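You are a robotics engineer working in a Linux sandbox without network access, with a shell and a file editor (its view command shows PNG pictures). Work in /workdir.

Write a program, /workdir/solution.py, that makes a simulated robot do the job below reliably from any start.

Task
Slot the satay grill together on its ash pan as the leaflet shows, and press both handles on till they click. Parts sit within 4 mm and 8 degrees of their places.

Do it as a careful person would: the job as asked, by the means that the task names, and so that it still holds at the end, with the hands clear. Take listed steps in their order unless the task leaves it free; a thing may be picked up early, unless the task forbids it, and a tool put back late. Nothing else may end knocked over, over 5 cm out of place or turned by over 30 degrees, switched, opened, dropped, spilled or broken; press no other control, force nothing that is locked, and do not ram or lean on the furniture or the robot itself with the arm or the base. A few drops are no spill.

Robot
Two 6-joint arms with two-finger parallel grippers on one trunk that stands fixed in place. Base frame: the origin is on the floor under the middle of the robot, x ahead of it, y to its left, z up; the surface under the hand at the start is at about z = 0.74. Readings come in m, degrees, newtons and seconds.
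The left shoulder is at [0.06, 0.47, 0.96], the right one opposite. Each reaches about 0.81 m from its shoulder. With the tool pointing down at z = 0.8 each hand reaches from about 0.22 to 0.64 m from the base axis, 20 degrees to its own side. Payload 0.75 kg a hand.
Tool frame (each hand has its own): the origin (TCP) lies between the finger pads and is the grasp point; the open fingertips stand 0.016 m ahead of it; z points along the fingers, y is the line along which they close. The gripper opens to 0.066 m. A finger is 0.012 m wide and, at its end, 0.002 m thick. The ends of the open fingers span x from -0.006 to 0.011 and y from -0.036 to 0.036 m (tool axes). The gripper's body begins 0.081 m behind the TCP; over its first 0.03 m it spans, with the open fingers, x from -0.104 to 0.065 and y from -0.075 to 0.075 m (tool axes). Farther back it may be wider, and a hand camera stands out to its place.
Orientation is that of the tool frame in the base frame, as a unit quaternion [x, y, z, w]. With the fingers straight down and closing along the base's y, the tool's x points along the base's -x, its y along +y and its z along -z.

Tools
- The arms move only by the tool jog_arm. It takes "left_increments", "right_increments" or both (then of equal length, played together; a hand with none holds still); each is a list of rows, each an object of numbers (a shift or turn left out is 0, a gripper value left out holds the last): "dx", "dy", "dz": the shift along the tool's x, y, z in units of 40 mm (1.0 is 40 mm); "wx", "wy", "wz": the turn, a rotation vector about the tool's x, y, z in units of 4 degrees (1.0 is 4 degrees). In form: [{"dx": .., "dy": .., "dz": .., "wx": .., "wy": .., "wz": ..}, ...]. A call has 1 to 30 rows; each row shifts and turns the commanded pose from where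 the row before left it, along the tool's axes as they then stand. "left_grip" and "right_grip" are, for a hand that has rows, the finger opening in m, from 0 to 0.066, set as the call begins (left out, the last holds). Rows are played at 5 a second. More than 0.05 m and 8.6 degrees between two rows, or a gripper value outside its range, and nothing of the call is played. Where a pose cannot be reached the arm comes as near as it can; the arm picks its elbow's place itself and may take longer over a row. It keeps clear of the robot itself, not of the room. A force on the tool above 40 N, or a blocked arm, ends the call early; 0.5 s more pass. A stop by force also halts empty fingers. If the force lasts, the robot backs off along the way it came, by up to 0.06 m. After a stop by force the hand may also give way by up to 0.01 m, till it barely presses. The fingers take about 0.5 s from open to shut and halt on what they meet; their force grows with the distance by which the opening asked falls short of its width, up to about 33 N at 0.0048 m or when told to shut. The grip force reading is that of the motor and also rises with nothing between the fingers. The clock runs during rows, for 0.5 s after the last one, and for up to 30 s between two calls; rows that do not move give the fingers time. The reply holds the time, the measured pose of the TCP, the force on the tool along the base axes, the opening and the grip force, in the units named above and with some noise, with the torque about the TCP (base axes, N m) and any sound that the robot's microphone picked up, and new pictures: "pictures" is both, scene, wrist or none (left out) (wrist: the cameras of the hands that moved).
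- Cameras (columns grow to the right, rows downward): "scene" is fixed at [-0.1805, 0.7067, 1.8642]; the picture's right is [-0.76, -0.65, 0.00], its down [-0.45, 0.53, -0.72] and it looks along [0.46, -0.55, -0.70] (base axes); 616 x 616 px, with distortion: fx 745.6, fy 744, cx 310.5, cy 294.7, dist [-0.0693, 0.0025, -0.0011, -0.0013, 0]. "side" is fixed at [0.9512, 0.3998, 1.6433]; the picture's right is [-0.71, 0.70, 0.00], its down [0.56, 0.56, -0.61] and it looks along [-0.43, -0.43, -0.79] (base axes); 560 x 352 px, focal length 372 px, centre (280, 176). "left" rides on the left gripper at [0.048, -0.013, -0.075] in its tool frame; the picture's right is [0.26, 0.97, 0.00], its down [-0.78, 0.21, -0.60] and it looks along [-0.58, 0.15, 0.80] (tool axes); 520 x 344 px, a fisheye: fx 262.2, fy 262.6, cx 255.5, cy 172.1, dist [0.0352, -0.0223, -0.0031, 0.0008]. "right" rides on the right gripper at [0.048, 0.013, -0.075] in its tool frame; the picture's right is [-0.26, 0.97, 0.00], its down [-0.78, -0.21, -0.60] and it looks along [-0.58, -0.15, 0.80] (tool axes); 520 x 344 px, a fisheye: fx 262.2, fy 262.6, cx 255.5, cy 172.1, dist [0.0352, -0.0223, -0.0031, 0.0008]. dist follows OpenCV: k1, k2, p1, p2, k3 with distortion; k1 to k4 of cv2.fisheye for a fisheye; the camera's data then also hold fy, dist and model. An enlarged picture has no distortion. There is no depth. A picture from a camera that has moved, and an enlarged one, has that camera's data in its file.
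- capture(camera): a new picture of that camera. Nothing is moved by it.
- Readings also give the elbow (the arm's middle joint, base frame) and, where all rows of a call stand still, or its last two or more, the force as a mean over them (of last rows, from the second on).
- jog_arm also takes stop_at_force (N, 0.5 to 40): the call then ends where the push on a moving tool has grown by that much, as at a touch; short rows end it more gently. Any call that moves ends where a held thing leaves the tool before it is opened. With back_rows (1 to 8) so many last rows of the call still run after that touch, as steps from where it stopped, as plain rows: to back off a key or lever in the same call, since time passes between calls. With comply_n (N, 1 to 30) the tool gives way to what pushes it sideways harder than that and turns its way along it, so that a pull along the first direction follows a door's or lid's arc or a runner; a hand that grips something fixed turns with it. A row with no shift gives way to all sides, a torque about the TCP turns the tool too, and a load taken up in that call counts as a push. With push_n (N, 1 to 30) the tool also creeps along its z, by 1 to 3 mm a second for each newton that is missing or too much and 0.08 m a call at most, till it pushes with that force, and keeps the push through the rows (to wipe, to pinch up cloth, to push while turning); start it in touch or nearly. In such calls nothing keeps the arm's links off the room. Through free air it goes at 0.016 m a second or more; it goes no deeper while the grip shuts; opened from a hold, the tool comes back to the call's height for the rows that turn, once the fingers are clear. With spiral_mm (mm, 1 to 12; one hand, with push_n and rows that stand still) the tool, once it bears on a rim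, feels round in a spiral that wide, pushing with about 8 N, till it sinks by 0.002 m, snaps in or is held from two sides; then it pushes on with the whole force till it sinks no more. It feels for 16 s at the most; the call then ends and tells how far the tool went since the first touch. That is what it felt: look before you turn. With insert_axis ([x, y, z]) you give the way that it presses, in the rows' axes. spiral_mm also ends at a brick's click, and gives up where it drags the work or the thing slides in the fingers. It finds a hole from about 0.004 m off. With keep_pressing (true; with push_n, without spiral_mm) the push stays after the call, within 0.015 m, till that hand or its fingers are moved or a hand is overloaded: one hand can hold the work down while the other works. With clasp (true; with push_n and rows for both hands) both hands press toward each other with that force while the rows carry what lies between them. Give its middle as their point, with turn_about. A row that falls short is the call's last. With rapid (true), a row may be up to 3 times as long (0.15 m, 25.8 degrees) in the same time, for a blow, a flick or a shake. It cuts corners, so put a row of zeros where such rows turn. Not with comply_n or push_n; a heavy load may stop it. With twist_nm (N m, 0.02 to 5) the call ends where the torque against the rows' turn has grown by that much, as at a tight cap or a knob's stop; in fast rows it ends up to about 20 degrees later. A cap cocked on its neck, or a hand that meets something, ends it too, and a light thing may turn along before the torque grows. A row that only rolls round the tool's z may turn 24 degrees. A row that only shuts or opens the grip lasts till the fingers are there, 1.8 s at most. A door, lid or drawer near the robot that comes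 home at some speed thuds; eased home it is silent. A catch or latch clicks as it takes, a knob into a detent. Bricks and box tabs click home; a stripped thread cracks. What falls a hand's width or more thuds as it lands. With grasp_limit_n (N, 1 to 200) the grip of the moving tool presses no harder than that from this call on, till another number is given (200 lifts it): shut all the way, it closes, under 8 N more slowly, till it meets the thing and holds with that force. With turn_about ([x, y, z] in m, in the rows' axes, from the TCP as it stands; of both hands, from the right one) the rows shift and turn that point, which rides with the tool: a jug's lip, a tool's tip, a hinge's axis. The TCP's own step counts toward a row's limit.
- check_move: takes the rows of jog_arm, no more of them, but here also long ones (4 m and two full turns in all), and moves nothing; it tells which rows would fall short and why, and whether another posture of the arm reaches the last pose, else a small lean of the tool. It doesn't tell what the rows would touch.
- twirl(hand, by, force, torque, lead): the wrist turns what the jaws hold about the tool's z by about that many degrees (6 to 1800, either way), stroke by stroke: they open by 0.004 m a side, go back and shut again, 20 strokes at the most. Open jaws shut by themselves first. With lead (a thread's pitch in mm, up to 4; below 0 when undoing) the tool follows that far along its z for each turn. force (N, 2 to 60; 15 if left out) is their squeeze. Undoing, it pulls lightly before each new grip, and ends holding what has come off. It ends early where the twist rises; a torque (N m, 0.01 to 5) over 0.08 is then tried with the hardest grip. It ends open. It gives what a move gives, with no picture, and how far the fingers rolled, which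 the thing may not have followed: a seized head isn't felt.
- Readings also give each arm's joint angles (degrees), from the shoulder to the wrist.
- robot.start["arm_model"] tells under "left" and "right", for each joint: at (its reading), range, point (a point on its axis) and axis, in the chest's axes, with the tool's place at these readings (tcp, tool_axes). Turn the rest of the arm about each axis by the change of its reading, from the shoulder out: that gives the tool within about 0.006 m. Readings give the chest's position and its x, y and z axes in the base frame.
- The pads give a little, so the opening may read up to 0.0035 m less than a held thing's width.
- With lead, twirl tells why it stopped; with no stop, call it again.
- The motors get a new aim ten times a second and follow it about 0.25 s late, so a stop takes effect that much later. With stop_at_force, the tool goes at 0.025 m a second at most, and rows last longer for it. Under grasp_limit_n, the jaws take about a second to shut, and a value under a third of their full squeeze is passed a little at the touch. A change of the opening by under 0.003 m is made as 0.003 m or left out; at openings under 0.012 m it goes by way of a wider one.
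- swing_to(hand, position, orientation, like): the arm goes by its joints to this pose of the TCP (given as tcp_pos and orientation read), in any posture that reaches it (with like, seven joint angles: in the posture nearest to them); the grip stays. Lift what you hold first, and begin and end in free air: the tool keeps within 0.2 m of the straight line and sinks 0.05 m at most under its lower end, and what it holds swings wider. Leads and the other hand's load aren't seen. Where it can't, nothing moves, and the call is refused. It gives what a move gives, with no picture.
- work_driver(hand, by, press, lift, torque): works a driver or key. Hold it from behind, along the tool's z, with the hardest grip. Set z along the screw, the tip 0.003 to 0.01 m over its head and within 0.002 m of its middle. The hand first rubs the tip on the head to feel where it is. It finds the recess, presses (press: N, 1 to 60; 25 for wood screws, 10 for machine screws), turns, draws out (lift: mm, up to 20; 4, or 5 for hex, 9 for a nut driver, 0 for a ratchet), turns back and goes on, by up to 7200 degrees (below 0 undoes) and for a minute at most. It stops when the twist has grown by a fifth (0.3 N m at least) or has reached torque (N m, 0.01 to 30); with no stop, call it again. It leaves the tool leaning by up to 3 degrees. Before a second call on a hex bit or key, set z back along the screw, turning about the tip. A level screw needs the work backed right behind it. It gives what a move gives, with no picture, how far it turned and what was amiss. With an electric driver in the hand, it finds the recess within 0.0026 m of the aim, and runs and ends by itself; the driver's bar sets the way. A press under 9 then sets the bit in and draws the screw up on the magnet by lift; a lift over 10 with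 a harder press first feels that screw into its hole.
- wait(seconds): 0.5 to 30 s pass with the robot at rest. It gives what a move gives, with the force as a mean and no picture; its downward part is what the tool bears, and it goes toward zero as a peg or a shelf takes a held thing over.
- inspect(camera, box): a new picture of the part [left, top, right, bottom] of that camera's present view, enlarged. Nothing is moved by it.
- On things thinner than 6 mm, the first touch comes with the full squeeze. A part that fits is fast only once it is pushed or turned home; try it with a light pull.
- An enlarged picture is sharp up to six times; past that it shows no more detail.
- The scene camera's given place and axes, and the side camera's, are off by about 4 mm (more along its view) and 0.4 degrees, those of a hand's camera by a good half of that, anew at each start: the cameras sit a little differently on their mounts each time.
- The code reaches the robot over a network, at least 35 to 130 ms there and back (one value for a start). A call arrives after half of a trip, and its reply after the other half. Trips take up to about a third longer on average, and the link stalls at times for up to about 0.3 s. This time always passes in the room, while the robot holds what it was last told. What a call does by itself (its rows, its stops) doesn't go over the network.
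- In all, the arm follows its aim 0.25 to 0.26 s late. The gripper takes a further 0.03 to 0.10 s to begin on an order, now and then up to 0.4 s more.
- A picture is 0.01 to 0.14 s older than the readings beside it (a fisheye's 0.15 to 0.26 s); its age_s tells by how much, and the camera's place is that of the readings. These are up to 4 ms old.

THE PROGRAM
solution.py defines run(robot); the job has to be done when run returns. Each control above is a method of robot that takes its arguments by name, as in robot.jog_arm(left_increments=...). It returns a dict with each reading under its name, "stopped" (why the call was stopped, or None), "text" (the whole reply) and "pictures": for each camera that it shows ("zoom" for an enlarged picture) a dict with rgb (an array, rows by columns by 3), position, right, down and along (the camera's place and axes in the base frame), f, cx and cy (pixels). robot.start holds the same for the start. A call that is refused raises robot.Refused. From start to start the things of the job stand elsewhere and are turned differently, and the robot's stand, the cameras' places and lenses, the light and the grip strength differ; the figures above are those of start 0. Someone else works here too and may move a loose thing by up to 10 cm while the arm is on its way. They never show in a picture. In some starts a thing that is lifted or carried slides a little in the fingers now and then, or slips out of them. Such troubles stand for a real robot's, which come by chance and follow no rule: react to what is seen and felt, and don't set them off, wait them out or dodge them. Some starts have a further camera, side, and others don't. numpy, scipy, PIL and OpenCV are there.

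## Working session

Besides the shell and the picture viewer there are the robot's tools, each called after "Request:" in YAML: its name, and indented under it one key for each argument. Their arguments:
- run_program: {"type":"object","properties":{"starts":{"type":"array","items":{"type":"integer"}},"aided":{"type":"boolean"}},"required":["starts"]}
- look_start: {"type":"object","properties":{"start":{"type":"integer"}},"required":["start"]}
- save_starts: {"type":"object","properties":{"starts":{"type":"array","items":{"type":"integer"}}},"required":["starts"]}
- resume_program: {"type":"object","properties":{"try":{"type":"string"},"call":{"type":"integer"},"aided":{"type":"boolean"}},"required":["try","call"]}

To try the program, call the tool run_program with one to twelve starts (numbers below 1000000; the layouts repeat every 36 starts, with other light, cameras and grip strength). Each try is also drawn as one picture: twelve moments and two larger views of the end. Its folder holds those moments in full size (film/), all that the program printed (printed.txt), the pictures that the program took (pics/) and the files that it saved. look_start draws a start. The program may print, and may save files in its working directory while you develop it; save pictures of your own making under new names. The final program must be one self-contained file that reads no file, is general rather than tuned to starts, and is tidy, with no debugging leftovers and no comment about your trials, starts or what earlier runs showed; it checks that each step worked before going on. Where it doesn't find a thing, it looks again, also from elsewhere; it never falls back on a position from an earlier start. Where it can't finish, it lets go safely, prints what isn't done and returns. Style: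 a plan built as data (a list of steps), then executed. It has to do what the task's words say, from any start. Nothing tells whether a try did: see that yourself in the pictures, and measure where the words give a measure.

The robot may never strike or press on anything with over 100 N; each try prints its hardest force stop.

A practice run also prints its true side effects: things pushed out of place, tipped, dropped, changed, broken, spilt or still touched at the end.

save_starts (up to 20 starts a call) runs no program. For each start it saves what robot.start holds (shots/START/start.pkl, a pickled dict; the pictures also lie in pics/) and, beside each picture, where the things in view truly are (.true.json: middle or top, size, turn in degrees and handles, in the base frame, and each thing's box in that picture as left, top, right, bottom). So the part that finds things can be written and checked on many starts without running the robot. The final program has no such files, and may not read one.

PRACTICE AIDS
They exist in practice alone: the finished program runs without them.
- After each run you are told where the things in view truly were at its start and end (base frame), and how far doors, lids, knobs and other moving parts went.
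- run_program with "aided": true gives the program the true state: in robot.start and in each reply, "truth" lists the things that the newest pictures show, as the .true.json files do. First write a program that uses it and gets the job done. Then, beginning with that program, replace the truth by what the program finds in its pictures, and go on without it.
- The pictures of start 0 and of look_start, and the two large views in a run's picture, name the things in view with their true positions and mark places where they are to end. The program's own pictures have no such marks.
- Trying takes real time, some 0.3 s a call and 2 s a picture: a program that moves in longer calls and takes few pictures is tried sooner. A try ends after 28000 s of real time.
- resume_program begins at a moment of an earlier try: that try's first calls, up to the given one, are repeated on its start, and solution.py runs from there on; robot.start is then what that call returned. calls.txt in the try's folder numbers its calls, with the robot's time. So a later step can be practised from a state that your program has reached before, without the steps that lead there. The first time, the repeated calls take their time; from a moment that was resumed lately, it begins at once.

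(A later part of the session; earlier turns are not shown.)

```bash
cd /workdir && cp -r src dev/src_021 && cat src/10_base.py src/40_arm.py
```

```text
"""Slots the satay grill together on its ash pan and presses the handles on.

The program keeps a small solid model of the work place. It fits that model's edges to the
pictures, which tells where the parts and the hands truly are, and steers by the result.
Lengths are in metres and angles in degrees, except that shapes are drawn in millimetres
and that small turns (rotation vectors) are in radians.
"""
import copy
import functools
import heapq
import itertools
import re
from collections import Counter, namedtuple

import cv2
import numpy as np
from scipy.linalg import block_diag
from scipy.optimize import linprog
from scipy.spatial.distance import cdist
from scipy.spatial.transform import Rotation
from scipy.stats import qmc

cv2.setNumThreads(1)
MM, DEG = 1e-3, np.pi / 180
X, Y, Z = np.eye(3)
HANDS = ("left", "right")


class Trouble(Exception):
    """A step did not work out."""


# ------------------------------------------------------------------------------ poses

def turn(axis, degrees):
    return cv2.Rodrigues(np.asarray(axis, float) * (degrees * DEG))[0]


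def pose(place=(0, 0, 0), axes=None):
    T = np.eye(4)
    T[:3, 3] = place
    if axes is not None:
        T[:3, :3] = axes
    return T


def turned(axis, degrees):
    return pose(axes=turn(axis, degrees))


def inverse(T):
    return pose(-T[:3, :3].T @ T[:3, 3], T[:3, :3].T)


def apply(T, points):
    return np.asarray(points) @ T[:3, :3].T + T[:3, 3]


def shifted(T, shift):
    return pose(T[:3, 3] + shift, T[:3, :3])


def twist(v):
    """The pose of a small motion: a shift followed by a rotation vector."""
    return pose(v[:3], cv2.Rodrigues(np.array(v[3:], float))[0])


def untwist(T):
    return np.r_[T[:3, 3], Rotation.from_matrix(T[:3, :3]).as_rotvec()]


def blend(A, B, share):
    return A @ twist(untwist(inverse(A) @ B) * share)


def gap(A, B):
    """Distance and angle between two poses."""
    v = untwist(inverse(A) @ B)
    return np.linalg.norm(v[:3]), np.linalg.norm(v[3:]) / DEG


def unit(v):
    return v / np.maximum(np.linalg.norm(v, axis=-1, keepdims=True), 1e-12)


def spread(millimetres, degrees):
    """Covariance of a pose that is known to so many millimetres and degrees."""
    return np.diag(np.r_[np.ones(3) * millimetres * MM, np.ones(3) * degrees * DEG] ** 2)


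def carried(covariance, T):
    """The covariance of a pose, told for a frame that is fixed to it at T."""
    A = block_diag(T[:3, :3].T, T[:3, :3].T)
    A[:3, 3:] = T[:3, :3].T @ np.cross(np.eye(3), T[:3, 3]).T
    return A @ covariance @ A.T


# ------------------------------------------------------------------------------- arms

UPPER_ARM_END, FOREARM_LENGTH, HAND_LENGTH = np.array([0.0595, 0, 0.3]), 0.3, 0.1997
JOINT_RANGE = np.array([(-60, 110), (-60, 70), (20, 160), (-150, 150), (10, 123), (-172, 172)])
FULL_REACH, WIDE_OPEN = 0.603, 0.066
RESTING = np.array([15.0, -10, 100, 0, 85, 15])
GIVE = np.array([0, 0.3, 0.2, 0.6, 0.6, 0.6])  # degrees for each newton metre


class Servo:
    """Learns by how much each soft joint stays behind its command, from friction and from weight.

    The state is: the error of the commanded pose, the friction, a drifting rest and the give
    under a load (six numbers each), the arm's own sag (four), and how the shoulder's friction
    grows with what it bears.
    """

    def __init__(self):
        self.state = np.r_[np.zeros(6), 0.15, 1.15, 0.4, 0.17, 0.22, 0.17, np.zeros(6), GIVE, 2.8, 2.5, 1.1, 1.0, 0.085]
        self.doubt = block_diag(spread((2, 2, 10), (1, 1, 0.2)), np.diag(np.r_[
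            0.04, 0.15, 0.08, 0.05, 0.05, 0.05, np.full(6, 0.05), 0, 0.08, 0.1, 0.3, 0.3, 0.3, 0.5, 1.5, 0.5, 2.0, 0.025] ** 2))

    @staticmethod
    def terms(q, ways, load):
        """The matrix that gives command minus angle from the state, for joints that move these ways."""
        slant = np.sin(np.cumsum([q[1] + 11, q[2] - 11, q[4] * np.cos(q[3] * DEG)]) * DEG) * (-0.3, -0.3, -0.1)
        sag = np.zeros((6, 4))
        sag[[1, 1, 2, 4], range(4)] = slant[0] + slant[1], slant[2], slant[1], slant[2]
        binding = np.eye(6)[1] * ways * (abs(slant @ (19, 13, 7) + load[1]) - 7)
        return np.c_[np.zeros((6, 6)), np.diag(ways), np.eye(6), np.diag(load), sag, binding]

    def unsettle(self, degrees):
        self.doubt[12:18, 12:18] += np.diag(np.square(degrees * np.array([0.5, 2, 1, 1, 1, 1])))

    def lose_command(self):
        self.doubt[:6], self.doubt[:, :6] = 0, 0
        self.doubt[:6, :6] = spread(8, 1)

    def learn(self, terms, lead, aim):
        """Take in a measured lead, given how the joints follow the aim; gives the correction of the command."""
        noise = aim @ spread(0.6, 0.16) @ aim.T + 0.06 ** 2 * np.eye(len(lead))
        gain = self.doubt @ terms.T @ np.linalg.inv(terms @ self.doubt @ terms.T + noise)
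        self.state += gain @ (lead - terms @ self.state)
        self.doubt -= gain @ terms @ self.doubt
        correction = twist(self.state[:6])
        self.state[:6] = 0
        return correction


class Arm:
    """One arm: its kinematics, their calibration by its camera, and its moves."""

    def __init__(self, robot, name):
        self.robot, self.name, self.side = robot, name, 1 if name == "left" else -1
        start = robot.start
        self.shoulder = np.add(start["chest position"], start["arm_model"][name]["point"][1]).round(3)
        self.errors, self.sightings, self.trim = np.zeros(18), [], None
        self.error_prior = block_diag(np.diag(np.square([1.3, 0.6, 0.8, 3.5, 2, 2.5])), spread((12, 12, 5), 0.3), spread(0.7, 0.2))
        self.error_doubt = self.error_prior
        self.hand = Frame(pose(), shape=PALM, traced=False)
        self.tips = [Frame(pose(), self.hand, FINGER_TIPS[s]) for s in SIGNS]
        self.gripper = [self.hand] + self.tips + [Frame(pose(), tip, FINGER_ROOTS[s], traced=False)
                                                  for s, tip in zip(SIGNS, self.tips)]
        self.links = [Frame(pose(), shape=shape, traced=False) for shape in (UPPER_ARM, FOREARM)]
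        self.held, self.held_width, self.servo, self.still, self.heard_click = None, 0, Servo(), True, False
        self.read(start)
        self.command = self.chain(self.joints)[-1]
        self.anchor = pose(self.command[:3, 3])
        self.camera = Frame(inverse(self.command) @ camera_pose(start["pictures"][name]), self.hand)

    # Kinematics, as the motors have them and as they truly are.

    def chain(self, q):
        upper = turn(Z, -self.side * q[0]) @ turn(Y, q[1])
        lower = upper @ turn(Y, q[2]) @ turn(Z, -self.side * q[3])
        hand = lower @ turn(Y, q[4]) @ turn(Z, -self.side * q[5])
        elbow = self.shoulder + upper @ UPPER_ARM_END
        tcp = elbow + FOREARM_LENGTH * lower[:, 2] + HAND_LENGTH * hand[:, 2]
        return pose(self.shoulder, upper), pose(elbow, lower), pose(tcp, hand)

    def solve(self, T):
        """Joint angles for one pose of the tool, or for a stack of them."""
        x, y, z = (T[..., :3, 3] - HAND_LENGTH * T[..., :3, 2] - self.shoulder).T
        a, b, c = np.linalg.norm(UPPER_ARM_END), FOREARM_LENGTH, np.sqrt(x * x + y * y + z * z)
        crook = np.arctan2(UPPER_ARM_END[0], UPPER_ARM_END[2])
        rise, bend = np.arccos(np.clip([(a * a + c * c - b * b) / (2 * a * c), (c * c - a * a - b * b) / (2 * a * b)], -1, 1))
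        heading, pitch = np.arctan2(y, x), np.arccos(z / c) - rise
        forearm = Rotation.from_euler("ZY", np.stack([heading, pitch + bend], -1)).as_matrix()
        u, v, w = (forearm.swapaxes(-1, -2) @ T[..., :3, :3]).T
        return np.stack([-self.side * heading, pitch - crook, bend + crook, -self.side * np.arctan2(w[1], w[0]),
                         np.arccos(np.clip(w[2], -1, 1)), -self.side * np.arctan2(v[2], -u[2])], -1) / DEG

    def stand(self, errors):
        return pose(self.shoulder) @ twist(errors[6:12]) @ pose(-self.shoulder)

    def modelled(self, q, errors):
        return self.stand(errors) @ self.chain(q + errors[:6])[-1] @ twist(errors[12:])

    def trimmed(self, T):
        return T if self.trim is None else self.trim @ T

    def motor_pose(self, T):
        return inverse(self.trimmed(self.stand(self.errors))) @ T @ inverse(twist(self.errors[12:]))

    def joints_for(self, T):
        return self.solve(self.motor_pose(T)) - self.errors[:6]

    def stretch(self, T):
        """Distance from the shoulder to the wrist with the tool at T."""
        T = self.motor_pose(T)
        return np.linalg.norm(T[..., :3, 3] - HAND_LENGTH * T[..., :3, 2] - self.shoulder, axis=-1)

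    def strain(self, T):
        """How awkward it is to hold the tool at T; inf where the arm cannot.

        Near full stretch the joints' friction reads as a large force, which stops the arm.
        """
        stretch, q = self.stretch(T), self.joints_for(T)
        room = np.minimum(q - JOINT_RANGE[:, 0], JOINT_RANGE[:, 1] - q).min(-1)
        strain = (np.maximum([(stretch - 0.565) / 0.018, (stretch - 0.58) / 0.0045, (18 - room) / 9], 0) ** 3).sum(0)
        return np.where((stretch > FULL_REACH - 3 * MM) | (room < 2), np.inf, strain)

    def posture(self, q, opening):
        """Set the arm's frames to these joint angles and this opening of the fingers."""
        for link, T in zip(self.links, self.chain(q + self.errors[:6])):
            link.local = self.stand(self.errors) @ T
        self.hand.local = self.trimmed(self.modelled(q, self.errors))
        for s, tip in zip(SIGNS, self.tips):
            tip.local = pose(Y * s * opening / 2)

    def sensitivity(self, q):
        back = inverse(self.modelled(q, self.errors))
        moves = np.array([back @ self.modelled(q, self.errors + 1e-6 * e) for e in np.eye(len(self.errors))])
        return moves[:, [0, 1, 2, 2, 0, 1], [3, 3, 3, 1, 2, 0]].T / 1e-6

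    def doubt(self):
        J = self.sensitivity(self.joints)
        return J @ self.error_doubt @ J.T + spread(0.8, 0.15)

    def calibrate(self):
        """Take the hand's pose as it was just seen, and fit the arm's errors to all such sightings."""
        self.sightings = self.sightings[:10] + self.sightings[10:][-25:] + [(self.joints, self.hand.local, self.hand.doubt)]
        for _ in range(3 if len(self.sightings) < 6 else 1):
            total = np.linalg.inv(self.error_prior)
            pull = -total @ self.errors
            for q, seen, doubt in self.sightings:
                J, miss = self.sensitivity(q), untwist(inverse(self.modelled(q, self.errors)) @ seen)
                weight = np.linalg.inv(doubt + spread(0.5, 0.08))
                if len(self.sightings) >= 6:
                    weight /= np.sqrt(1 + miss @ weight @ miss / 12)
                total, pull = total + J.T @ weight @ J, pull + J.T @ weight @ miss
            self.error_doubt = np.linalg.inv(total)
            self.errors = self.errors + self.error_doubt @ pull

    def believe_sighting(self):
        """Let small moves from here on start from the hand's pose as it was just seen."""
        self.trim = self.hand.local @ inverse(self.modelled(self.joints, self.errors))

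    # Readings and moves.

    def read(self, reply):
        """Take the joint angles from a reply, sharpened by the tool's pose, which is read more finely."""
        q = np.delete(reply[self.name + "_joint angles"], 2).astype(float)
        told = pose(reply[self.name + "_tcp_pos"], Rotation.from_quat(reply[self.name + "_orientation"]).as_matrix())
        back = inverse(self.chain(q)[-1])
        J = np.array([untwist(back @ self.chain(q + 0.01 * e)[-1]) / 0.01 for e in np.eye(6)]).T
        weight = np.linalg.inv(spread(0.12, 0.04))
        self.joints = q + np.linalg.solve(J.T @ weight @ J + np.eye(6) / 0.035 ** 2, J.T @ weight @ untwist(back @ told))
        self.opening, self.reply = reply[self.name + "_width"], reply
        self.posture(self.joints, self.opening)

    def send(self, commands, **options):
        """Play commanded joint angles, one for each row. Gives the reason if the robot stopped."""
        rows, poses = [], [self.command]
        for q in commands:
            start, goal = poses[-1], self.chain(q)[-1]
            count = int(max(np.divide(gap(start, goal), (0.048, 8.3)))) + 1
            for k in range(count):
                poses.append(blend(start, goal, (k + 1) / count))
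                step = untwist(inverse(poses[-2]) @ poses[-1]) / np.repeat([0.04, 4 * DEG], 3)
                rows.append(dict(zip(("dx", "dy", "dz", "wx", "wy", "wz"), step.round(7).tolist())))
        if "grip" in options:
            options[self.name + "_grip"] = float(options.pop("grip"))
        for first in range(0, len(rows), 30):
            self.read(self.robot.jog_arm(**{self.name + "_increments": rows[first:first + 30]}, **options))
            self.command, self.still = poses[-1], False
            self.heard_click |= bool(re.search("heard:.*(snap|click)", self.reply["text"]))
            log_reply(self)
            if self.reply["stopped"]:
                self.command = self.chain(self.joints)[-1]
                self.anchor = pose(self.command[:3, 3])
                self.servo.lose_command()
                break
        if self.held and self.opening < 0.4 * self.held_width:
            raise Trouble(f"the {self.held.kind} slipped out of the {self.name} hand")
        return self.reply["stopped"]

    def levers(self, q, point):
        """The torques with which the joints make a point of the tool push with one newton along each axis."""
        upper, lower, hand = self.chain(q)
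        axes = [-self.side * Z, upper[:3, 1], upper[:3, 1], -self.side * lower[:3, 2], lower[:3, 1], -self.side * hand[:3, 2]]
        pivots = [self.shoulder] * 2 + [lower[:3, 3]] + [apply(hand, -HAND_LENGTH * Z)] * 3
        return np.cross(axes, apply(hand, point) - pivots)

    def terms(self, q, ways):
        """The servo model's terms, with the load that the hand holds."""
        part = self.held
        load = self.levers(q, apply(part.local, part.shape.middle)) @ Z * WEIGHTS[part.kind] if part else np.zeros(6)
        return self.servo.terms(q, ways, load)

    def follow(self, path, free=True, **options):
        """Run through joint angles, one set for each row, leading each joint by what it stays behind.

        In free air, the outcome teaches the servo model.
        """
        before, commands, ways = self.joints, [], np.zeros(6)
        for q, last in zip(path, [before, *path]):
            ways = np.clip(ways + (q - last) / (0.05, 0.04, 0.1, 0.15, 0.15, 0.2), -1, 1)
            commands.append(q + self.terms(q, ways) @ self.servo.state)
        stopped = self.send(commands + commands[-1:], **options)
        self.servo.unsettle(0.01 + 0.008 * np.sqrt(np.abs(self.joints - before)))
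        if free and not stopped:
            terms, commanded = self.terms(self.joints, ways), self.solve(self.command)
            nudges = np.array([twist(e) for e in np.eye(6) * 1e-5])
            terms[:, :6] = (commanded - self.solve(self.anchor @ nudges @ inverse(self.anchor) @ self.command)).T / 1e-5
            aim = (commanded - self.solve(self.command @ nudges)).T / 1e-5
            moved = self.joints - before
            telling = (np.abs(ways) == 1) & ((np.abs(moved) > 0.1) | ((path[-1] - self.joints) * ways > 0.06))
            correction = self.servo.learn(terms[telling], (commanded - self.joints)[telling], aim[telling])
            self.command = self.anchor @ correction @ inverse(self.anchor) @ self.command
        return stopped

    def rest(self, rows=1, **options):
        """Command the joints to where they are, so that they neither creep nor push."""
        self.send([self.joints + self.terms(self.joints, np.zeros(6)) @ self.servo.state] * rows, **options)
        self.still = True

    def push(self, T, direction, forces):
        """Push along a direction with the fingertips at T, with one of these forces in each row."""
        q = self.joints_for(T)
        ways = np.clip((q - self.joints_for(shifted(T, -3 * MM * direction))) / 0.1, -1, 1)
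        give = GIVE * (self.levers(q, FINGERTIP) @ direction)
        return self.send(q + self.terms(q, ways) @ self.servo.state + np.outer(forces, give))

    def line(self, goal, pace, start=None):
        """Joint angles along the straight way to a pose, at about pace metres a row."""
        start = self.hand.pose if start is None else start
        distance, angle = gap(start, goal)
        return [self.joints_for(blend(start, goal, share)) for share in eased(max(distance, angle / 200) / pace)]


def eased(rows):
    """Shares of a way for a move of about so many rows that starts and ends gently."""
    count = int(np.ceil(rows + min(rows, 2)))
    speed = np.minimum(np.minimum(np.arange(count) + 1, (count - 0.6 - np.arange(count)) * 0.8), 2)
    return np.cumsum(speed) / speed.sum() if count else np.ones(1)


def clearance(movers, others, enough=0.03):
    """The least distance between two sets of bodies, looked at up to enough."""
    least = enough
    others = [(b.shape, b.pose) for b in others]
    boxes = np.array([apply(T, shape.box) for shape, T in others])
    lows, highs = boxes.min(1), boxes.max(1)
    for mover in movers:
        T = mover.pose
        box = apply(T, mover.shape.box)
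        for k in np.flatnonzero(np.maximum(lows - box.max(0), box.min(0) - highs).max(1) < least):
            between = inverse(others[k][1]) @ T
            for one, other, M in ((mover.shape, others[k][0], between), (others[k][0], mover.shape, inverse(between))):
                points = apply(M, one.skin)
                points = points[((points > other.low - enough) & (points < other.high + enough)).all(1)]
                least = min(least, other.outside(points).min(initial=enough))
    return least
```

```bash
cd /workdir && cat src/80_job.py
```

```text
# ----------------------------------------------------------------------------- the job

def misplacement(part, T):
    """How far a part is from a pose, and by what angle, whichever way round it may be."""
    middle = pose(part.shape.middle)
    return min((gap(part.pose @ middle @ same, T @ middle) for same in SAME[part.kind]), key=lambda miss: miss[1])


def slip_doubt(part, millimetres=1.5, degrees=2.5):
    """Doubt about a part that may have slid and turned between the pads."""
    return carried(spread((millimetres, 0.4, millimetres), (0.8, degrees, 0.8)), part.local)


class Fitter:
    """Carries out the steps of the plan."""

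    def __init__(self, robot):
        self.cell, self.fitted = Cell(robot), {}
        self.stock = Stock(self.cell, self.fitted)
        self.work, self.origin, self.clicked, self.draws = None, None, set(), 0

    def prepare(self):
        cell = self.cell
        cell.withdraw()
        cell.find_board()
        for arm in cell.arms:
            cell.calibrate(arm)
            cell.withdraw()
        self.stock.complete()

    # Where a part belongs.

    def place(self, step):
        return self.cell.pan.pose @ pose(np.multiply(step.place, MM), turn(Z, step.yaw))

    def seat(self, step):
        """The step's place, moved along with its supports as they truly stand."""
        place = self.place(step)
        if not step.supports:
            return place
        points, shifts = [], []
        for name in step.supports:
            support, due = self.fitted[name], self.place(STEPS[name])
            stands = min((support.pose @ half for half in HALF_TURNS), key=lambda T: gap(T, due)[1])
            if len(step.supports) == 1:
                return stands @ inverse(due) @ place
            point = np.clip(apply(inverse(due) @ place, ENTRIES[step.kind].height * MM * Z), support.shape.low, support.shape.high)
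            points.append((apply(due, point) - place[:3, 3]) * (1, 1, 0))
            shifts.append(apply(stands, point) - apply(due, point))
        yaw = np.cross(points, shifts)[:, 2].sum() / np.square(points).sum()
        return shifted(place, np.mean(shifts, 0) * (1, 1, 0)) @ turned(Z, yaw / DEG)

    def engaged(self, step, part):
        """Tells whether a part is already between the guides of the step's seat."""
        x, y, z = (apply(inverse(self.place(step)) @ part.pose, part.shape.middle) - part.shape.middle) / MM
        near = np.hypot(x, y) < 8 and -3 < z < ENTRIES[step.kind].height - 3.5
        return part in self.clicked or near and misplacement(part, self.place(step))[1] < 9

    # Looking.

    def observe(self, arms, part, doubt, centre, others=()):
        """Measure these hands, a part, and the fitted parts that matter to it. Tells whether the part was seen."""
        cell, before = self.cell, part.local
        views = cell.look(arms, centre, max(0.075, 0.6 * np.linalg.norm(part.shape.high - part.shape.low)) + 0.02)
        doubts = {self.fitted[name]: spread((1.2, 0.5, 0.4), (1.0, 0.3, 0.5)) for name in others}
        cell.measure(views, arms, {**doubts, part: doubt, cell.pan: level_doubt(cell.pan.pose, 0.2, 0.05, 0.01, 0.01)})
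        if part.match < 0.6:
            first = part.local, part.seen, part.match
            part.local, part.doubt = before, 16 * doubt
            fit(views, cell.bodies(), [part], [part], guesses=80, rounds=5)
            if part.match < first[2] + 0.1:
                part.local, part.seen, part.match = first
        log('  see', part.kind, round(part.seen), round(part.match, 2), mmdeg(untwist(inverse(before) @ part.local)), [(round(v.seen), round(v.match, 2)) for v in views], 'trim', *[(arm.hand.pose - arm.modelled(arm.joints, arm.errors))[:3, 3] / MM for arm in arms])
        snap(part.kind, views, cell.bodies())
        return part.match > 0.45

    def lose(self, part):
        """Forget a part that is not where it was thought to be, and seek it from there."""
        log('LOST', part.kind)
        self.cell.parts.remove(part)
        self.work = None
        self.stock.complete(part.pose[:3, 3])

    # Handling.

    def pinch(self, hold):
        """Shut the fingers; open them again unless they have met the expected width. Tells whether they have."""
        arm = hold.arm
        arm.rest(4, grip=0)
        log('grasp', arm.name, hold.part.kind, arm.opening / MM, mmdeg(untwist(inverse(arm.hand.pose) @ hold.where @ hold.grip)))
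        holding = max(hold.width - 4 * MM, hold.width / 2) < arm.opening < hold.width + 4 * MM
        if not holding:
            arm.rest(3, grip=hold.opening)
        return holding

    def take_over(self, hold):
        """Note that a part is now between the pads, which have lined it up."""
        arm, part = hold.arm, hold.part
        miss = untwist(inverse(arm.hand.pose) @ hold.where @ hold.grip)
        part.parent, part.local = arm.hand, twist(miss * (1, 0, 1, 0, 1, 0)) @ inverse(hold.grip)
        arm.held, arm.held_width, self.work = part, hold.width, part

    def release(self, arm, opening):
        if arm.held.parent is arm.hand:
            arm.held.attach(self.cell.board)
        arm.held = None
        arm.rest(3, grip=opening)

    def back_away(self, arm, direction):
        """Move straight on till the hand and its load are clear or the arm is at its end. Tells whether it could."""
        goal = start = arm.hand.pose
        for length in np.arange(0.004, 0.16, 0.004):
            T = shifted(start, length * direction)
            if arm.strain(T) > max(12, arm.strain(start)):
                break
            goal = T
            if all(self.cell.room(arm, arm.joints_for(T), opening, enough=0.02) >= 0.02 for opening in (0, None)):
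                break
        arm.follow(arm.line(goal, 0.01), free=False)
        return gap(arm.hand.pose, goal)[0] < 0.01

    def close_in(self, hold, direction, watchers, doubt):
        """Bring the open fingers round a part, looking on the way. Gives the hold as it has then to be.

        Where a fingertip lands on something too soon, it tries again a little to either side.
        """
        cell, arm, part = self.cell, hold.arm, hold.part
        offset = inverse(part.pose) @ hold.where
        opening = min(hold.opening + 2 * abs((inverse(offset @ hold.grip) @ hold.grip)[1, 3]), WIDE_OPEN)
        cell.travel(arm, arm.joints_for(shifted(hold.where @ hold.grip, 0.045 * direction)), grip=opening)
        if not self.observe([arm] + watchers, part, doubt, apply(part.pose, part.shape.middle)):
            return None
        tool = part.pose @ offset @ hold.grip
        if max(np.divide(gap(tool, hold.where @ hold.grip), (0.008, 6))) > 1 + 2 * len(watchers):
            raise Trouble(f"the {part.kind} has moved")
        cell.glide(arm, shifted(tool, 0.033 * direction), within=3 * MM)
        for aside in (0, 2.5, -2.5, 4.5, -4.5):
            aim = tool @ pose(aside * MM * Y)
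            arm.follow(arm.line(shifted(aim, 11 * MM * direction), 0.01), free=False)
            cell.glide(arm, aim, 0.005, 2 * MM, tries=2, free=False)
            if (arm.hand.pose - tool)[:3, 3] @ direction < 3.5 * MM:
                break
        return hold._replace(where=part.pose @ offset)

    def pick(self, step, hold):
        arm, part, out = hold.arm, hold.part, way_out(hold.where @ hold.grip)
        final = self.close_in(hold, out, [], level_doubt(part.pose, 2, 2, 0.4, 0.6))
        if final is None:
            return self.lose(part)
        engaged = self.engaged(step, part)
        if not engaged:
            self.origin = part.pose
        if not self.pinch(final):
            self.back_away(arm, out)
            if part.kind in HOOKS and not engaged:
                self.lose(part)
            raise Trouble(f"the {arm.name} hand does not get hold of the {part.kind}")
        self.take_over(final)
        if not engaged and not self.back_away(arm, Z):
            arm.follow(arm.line(final.where @ hold.grip, 0.005), free=False)
            self.release(arm, hold.opening)
            part.pose = self.origin
            raise Trouble(f"the {part.kind} does not come loose")

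    def hand_over(self, hold):
        cell, part, taker = self.cell, hold.part, hold.arm
        giver = cell.other(taker)
        cell.travel(giver, giver.joints_for(hold.where @ inverse(part.local)))
        giver.rest()
        final = self.close_in(hold._replace(where=part.pose), -(part.pose @ hold.grip)[:3, 2], [giver], slip_doubt(part))
        if final is None:
            raise Trouble(f"the {part.kind} is not seen in the {giver.name} hand")
        if not self.pinch(final):
            self.back_away(taker, -taker.hand.pose[:3, 2])
            raise Trouble(f"the {taker.name} hand does not get hold of the {part.kind}")
        self.take_over(final)
        self.release(giver, giver.held_width + 0.022)
        self.back_away(giver, -giver.hand.pose[:3, 2])

    def put_down(self, hold):
        cell, arm, part = self.cell, hold.arm, hold.part
        cell.travel(arm, arm.joints_for(shifted(hold.where, 0.025 * Z) @ hold.grip))
        self.observe([arm], part, slip_doubt(part), part.pose[:3, 3])
        Descent(arm, hold.where, ONTO_THE_BOARD).lower(-1.5)
        self.release(arm, hold.opening)
        part.pose = hold.where
        self.back_away(arm, way_out(arm.hand.pose))

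    def put_in(self, step, hold):
        """Bring the held part over its seat, line it up by sight, let it down, and let go."""
        cell, arm, part = self.cell, hold.arm, hold.part
        watcher, offset, entry = cell.other(arm), inverse(self.seat(step)) @ hold.where, ENTRIES[step.kind]
        lift, inward = offset[2, 3] * Z, -np.sign(step.place[1]) * cell.pan.pose[:3, 1]
        descent, arm.heard_click = Descent(arm, shifted(hold.where, -lift), entry, inward), False
        if not self.engaged(step, part):
            cell.travel(arm, arm.joints_for(descent.tool(entry.height + 14)))
            arm.rest()
        lower_edges = apply(part.pose, part.shape.skin[part.shape.skin[:, 2] < 0.02][::4])
        arms = [arm, watcher][:1 + cell.aim_camera(watcher, lower_edges, lambda d: 5 * (d[:, 2] - 0.6) ** 2,
                                                   [arm.joints_for(hold.where @ hold.grip)])]
        for _ in range(5):
            seen = self.observe(arms, part, slip_doubt(part), descent.station(entry.height)[:3, 3], step.supports)
            engaged = seen and self.engaged(step, part)
            descent.goal = shifted((self.place(step) if engaged else self.seat(step)) @ offset, -lift)
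            if not engaged:
                if not seen or max(np.divide(gap(inverse(part.local), hold.grip), (0.008, 6))) > 1:
                    raise Trouble(f"the {part.kind} has slid in the fingers")
                descent.line_up()
            looks = [h for h in entry.looks if lift[2] / MM < h < descent.height() - 5]
            arrived = descent.lower(max(looks, default=lift[2] / MM - 1.5))
            if arrived and not looks or arm.heard_click:
                break
            if not arrived:
                arm.follow(arm.line(shifted(arm.hand.pose, 0.01 * Z), 0.005), free=False)
        else:
            raise Trouble(f"the {step.name} does not go in")
        arm.rest(2)
        self.release(arm, hold.opening)
        part.pose = min((self.place(step) @ half for half in HALF_TURNS), key=lambda T: gap(T, descent.goal)[1])
        self.back_away(arm, way_out(arm.hand.pose))
        self.verify(step, part, arms)

    def reach_for(self, thing, grips, place, doubt):
        """Bring whichever hand has it easier to one of these grips on a thing; without width, with shut fingers."""
        tables = [Holds(self.cell, arm, thing, grips, [place], 0, 0.045) for arm in self.cell.arms]
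        holds = cheapest([(directly, table, table) for table in tables])
        if not holds:
            raise Trouble(f"no hand reaches the {thing.kind}")
        hold = self.close_in(holds[0] if holds[0].width else holds[0]._replace(opening=0), Z, [], doubt)
        if hold is None:
            if thing in self.cell.parts:
                self.lose(thing)
            raise Trouble(f"the {thing.kind} is not seen where it was")
        return hold

    def rake(self, part):
        """Draw a part that no grip reaches nearer, with the shut fingertips hooked behind it."""
        hold = self.reach_for(part, HOOKS[part.kind], unrolled(part), level_doubt(part.pose, 2, 2, 0.4, 0.6))
        arm, hook, drawn = hold.arm, hold.where @ hold.grip, 0
        direction = -np.sign(apply(hold.grip, FINGERTIP)[1]) * hold.where[:3, 1]
        while drawn < 0.085 and self.cell.room(arm, arm.joints_for(shifted(hook, (drawn + 0.01) * direction)), ignore=[part]) > 0:
            drawn += 0.005
        arm.follow(arm.line(shifted(hook, drawn * direction), 0.006, hook), free=False)
        arm.follow(arm.line(shifted(arm.hand.pose, 0.04 * Z - 0.008 * direction), 0.01), free=False)
        part.pose = shifted(part.pose, 0.8 * drawn * direction)
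        self.lose(part)

    def draw_board(self, distance):
        """Pinch an empty rack and draw the board's left end this much nearer, bearing a part of its weight."""
        cell, board = self.cell, self.cell.board
        hold = self.reach_for(board, RACK_GRIPS, board.pose, level_doubt(board.pose, 0.5, 0.05, 0.01, 0.01))
        arm, start = hold.arm, board.pose

        def swung(way):
            return start @ pose(BOARD_PIVOT) @ turned(Z, way / (RACK - BOARD_PIVOT)[1] / DEG) @ pose(-BOARD_PIVOT)

        stopped, gone, force = not self.pinch(hold), 0, 9
        while not stopped and gone < distance and force < 23:
            stopped = arm.push(swung(gone + 4 * MM) @ hold.grip, 0.55 * Z - X, [force] * 2)
            before, gone = gone, (apply(start @ hold.grip, FINGERTIP) - apply(arm.hand.pose, FINGERTIP))[0]
            log('  swing', round(force, 1), round(gone / MM, 1), arm.reply[arm.name + '_force'])
            force += np.clip(2 - 0.5 * (gone - before) / MM, -1, 2)
        arm.rest(2)
        arm.rest(3, grip=hold.opening)
        self.back_away(arm, Z)
        cell.follow_board([swung(share * gone) for share in np.linspace(0, 1, 5)])

    def bring_board_near(self):
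        """Swing the board nearer if its far half is beyond the arms."""
        first = self.cell.table.pose[0, 3]
        while self.draws < 2:
            excess = self.cell.board.pose[0, 3] - max(FARTHEST_BOARD, first - LONGEST_DRAW)
            if excess < 0.012:
                return
            self.draws += 1
            self.draw_board(excess * (1 - RACK[1] / BOARD_PIVOT[1]))

    def press(self, step, handle):
        """Press on a handle's top with the shut fingertips, harder and harder, till it clicks."""
        hold = self.reach_for(handle, PRESSES, handle.pose, spread(1.5, 1.5))
        arm = hold.arm
        arm.heard_click = False
        for force in range(8, 37, 4):
            stopped = arm.push(hold.where @ hold.grip, -Z, [force - 2, force, force])
            sunk = apply(inverse(hold.where) @ arm.hand.pose, FINGERTIP) - apply(hold.grip, FINGERTIP)
            log('  press', force, sunk / MM, arm.reply[arm.name + '_force'])
            if stopped or arm.heard_click or np.abs(sunk).max() > 8 * MM:
                break
        arm.rest(2)
        self.back_away(arm, Z)
        arm.rest(2, grip=WIDE_OPEN)
        self.verify(step, handle, [arm])

    def verify(self, step, part, arms):
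        """See whether a part that the first of these hands has just left sits in its place."""
        if arms[0].heard_click and step.kind == "handle":
            self.clicked.add(part)
        if not self.observe(arms, part, spread(1.5, 1.5), apply(part.pose, part.shape.middle), step.supports):
            return self.lose(part)
        distance, angle = misplacement(part, self.place(step))
        log('PLACED', step.name, '%.1f mm %.1f deg' % (distance / MM, angle), mmdeg(untwist(inverse(self.cell.pan.pose) @ part.pose))[:3])
        if distance < 2.5 * MM and angle < 4 and (part in self.clicked or step.kind != "handle"):
            self.fitted[step.name], self.work = part, None

    def resting_places(self, part):
        """Endings at which a part can be left for a while."""
        places = [self.origin @ half for half in HALF_TURNS] if "plate" in part.kind else free_spots(self.cell, part)
        return [(T, 0, 0.04) for T in places]

    def pass_on(self, hold):
        """Hand the held part over, or lay it down, as this hold asks."""
        arm = hold.arm if hold.arm.held else self.cell.other(hold.arm)
        if self.cell.room(arm, arm.joints) < 0.01:
            self.back_away(arm, Z)
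        (self.put_down if arm is hold.arm else self.hand_over)(hold)

    def advance(self, step):
        """Do the next thing that brings a part for this step nearer to its seat."""
        if step.supports and not self.work:
            self.bring_board_near()
        cell, place = self.cell, self.place(step)
        if not self.work and not self.stock.loose(step.kind):
            self.stock.complete()
        loose = self.stock.loose(step.kind)
        part = self.work or next((p for p in loose if misplacement(p, place)[0] < 0.018), None) or easiest(cell, loose)
        if not part and loose and step.kind in HOOKS:
            return self.rake(min(loose, key=lambda p: np.linalg.norm(p.pose[:2, 3])))
        if not part:
            raise Trouble(f"no {step.kind} is within reach")
        engaged = self.engaged(step, part)
        if engaged and step.kind == "handle" and part in loose and part not in self.clicked:
            return self.press(step, part)
        holds = choose_way(cell, part, [ending for ending in endings(step.kind, self.seat(step))
                                        if not engaged or gap(ending[0], part.pose)[1] < 90])
        if holds and len(holds) == 1:
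            return self.put_in(step, holds[0])
        if not holds and not ("plate" in step.kind and part in loose):
            holds = choose_way(cell, part, self.resting_places(part))
        if not holds:
            raise Trouble(f"the {step.kind} cannot be brought to its place")
        return self.pick(step, holds[0]) if part in loose else self.pass_on(holds[0])

    def recover(self, step):
        """After a trouble: get the hands free, and take note of what has slipped out of them."""
        for arm in self.cell.arms:
            part = arm.held
            if part and arm.opening < 0.4 * arm.held_width:
                self.release(arm, 0.02)
                self.back_away(arm, Z)
                below = [T for T in (self.origin, self.seat(step)) if np.linalg.norm((T - part.pose)[:2, 3]) < 0.03]
                if below:
                    part.pose = below[0]
                else:
                    self.lose(part)
            elif self.cell.room(arm, arm.joints) < 0.01:
                self.back_away(arm, Z)

    def carry_out(self, step):
        troubles, troubled = 0, False
        log('STEP', step.name, 't', self.cell.arms[0].reply['t'])
        for _ in range(24):
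            dump(self, f'state_{len(_R[0].log) - 1}.pkl')
            try:
                if troubled:
                    self.recover(step)
                troubled = False
                self.advance(step)
            except Trouble as trouble:
                log('TROUBLE', trouble)
                troubles, troubled = troubles + 1, True
                if troubles > 5:
                    raise
            if step.name in self.fitted:
                return
        raise Trouble(f"the {step.name} does not come to sit")

    def audit(self):
        """Look the whole grill over; steps whose parts have left their places count as not done."""
        cell = self.cell
        for arm in cell.arms:
            cell.aim_camera(arm, apply(cell.pan.pose, PATCH * (0.5, 0.5, 0) + (0, arm.side * 0.04, 0.1)),
                            lambda d: 5 * (d[:, 2] - 0.8) ** 2)
        views = cell.look(cell.arms, apply(cell.pan.pose, 0.06 * Z), 0.17)
        cell.measure(views, cell.arms, {part: spread(1.2, 1) for part in self.fitted.values()})
        snap('audit', views, cell.bodies())
        for name, part in list(self.fitted.items()):
            distance, angle = misplacement(part, self.place(STEPS[name]))
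            log('AUDIT', name, round(part.seen), round(part.match, 2), '%.1f mm %.1f deg' % (distance / MM, angle))
            if distance > 3.3 * MM or angle > 6.5 or part.seen > 20 and part.match < 0.35:
                del self.fitted[name]

    def put_back(self):
        """Bring a part that is still in a hand to where it can be left."""
        for _ in range(2):
            holds = any(arm.held for arm in self.cell.arms) and choose_way(self.cell, self.work, self.resting_places(self.work))
            if holds:
                self.pass_on(holds[0])

    def let_go(self):
        """Set a part that is still in a hand down on whatever is under it."""
        for arm in self.cell.arms:
            if arm.held:
                stations = [shifted(arm.hand.pose, -depth * Z) for depth in np.arange(0, 0.4, 0.002)]
                touch = next((T for T in stations if self.cell.room(arm, arm.joints_for(T)) < MM), stations[0])
                arm.follow(arm.line(touch, 0.008), free=False)
                self.release(arm, min(arm.held_width + 0.014, WIDE_OPEN))
                self.back_away(arm, way_out(arm.hand.pose))


def run(robot):
    fitter = Fitter(robot)

    def assemble():
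        fitter.prepare()
        for _ in range(3):
            steps = [step for step in PLAN if step.name not in fitter.fitted]
            for step in steps:
                fitter.carry_out(step)
            if steps:
                fitter.audit()

    for stage in (assemble, fitter.put_back, fitter.let_go, fitter.cell.withdraw):
        try:
            stage()
        except (Trouble, robot.Refused) as trouble:
            print("Trouble:", trouble)
    undone = [step.name for step in PLAN if step.name not in fitter.fitted]
    print("Not in place: " + ", ".join(undone) if undone else "The grill is together and both handles have clicked.")
```

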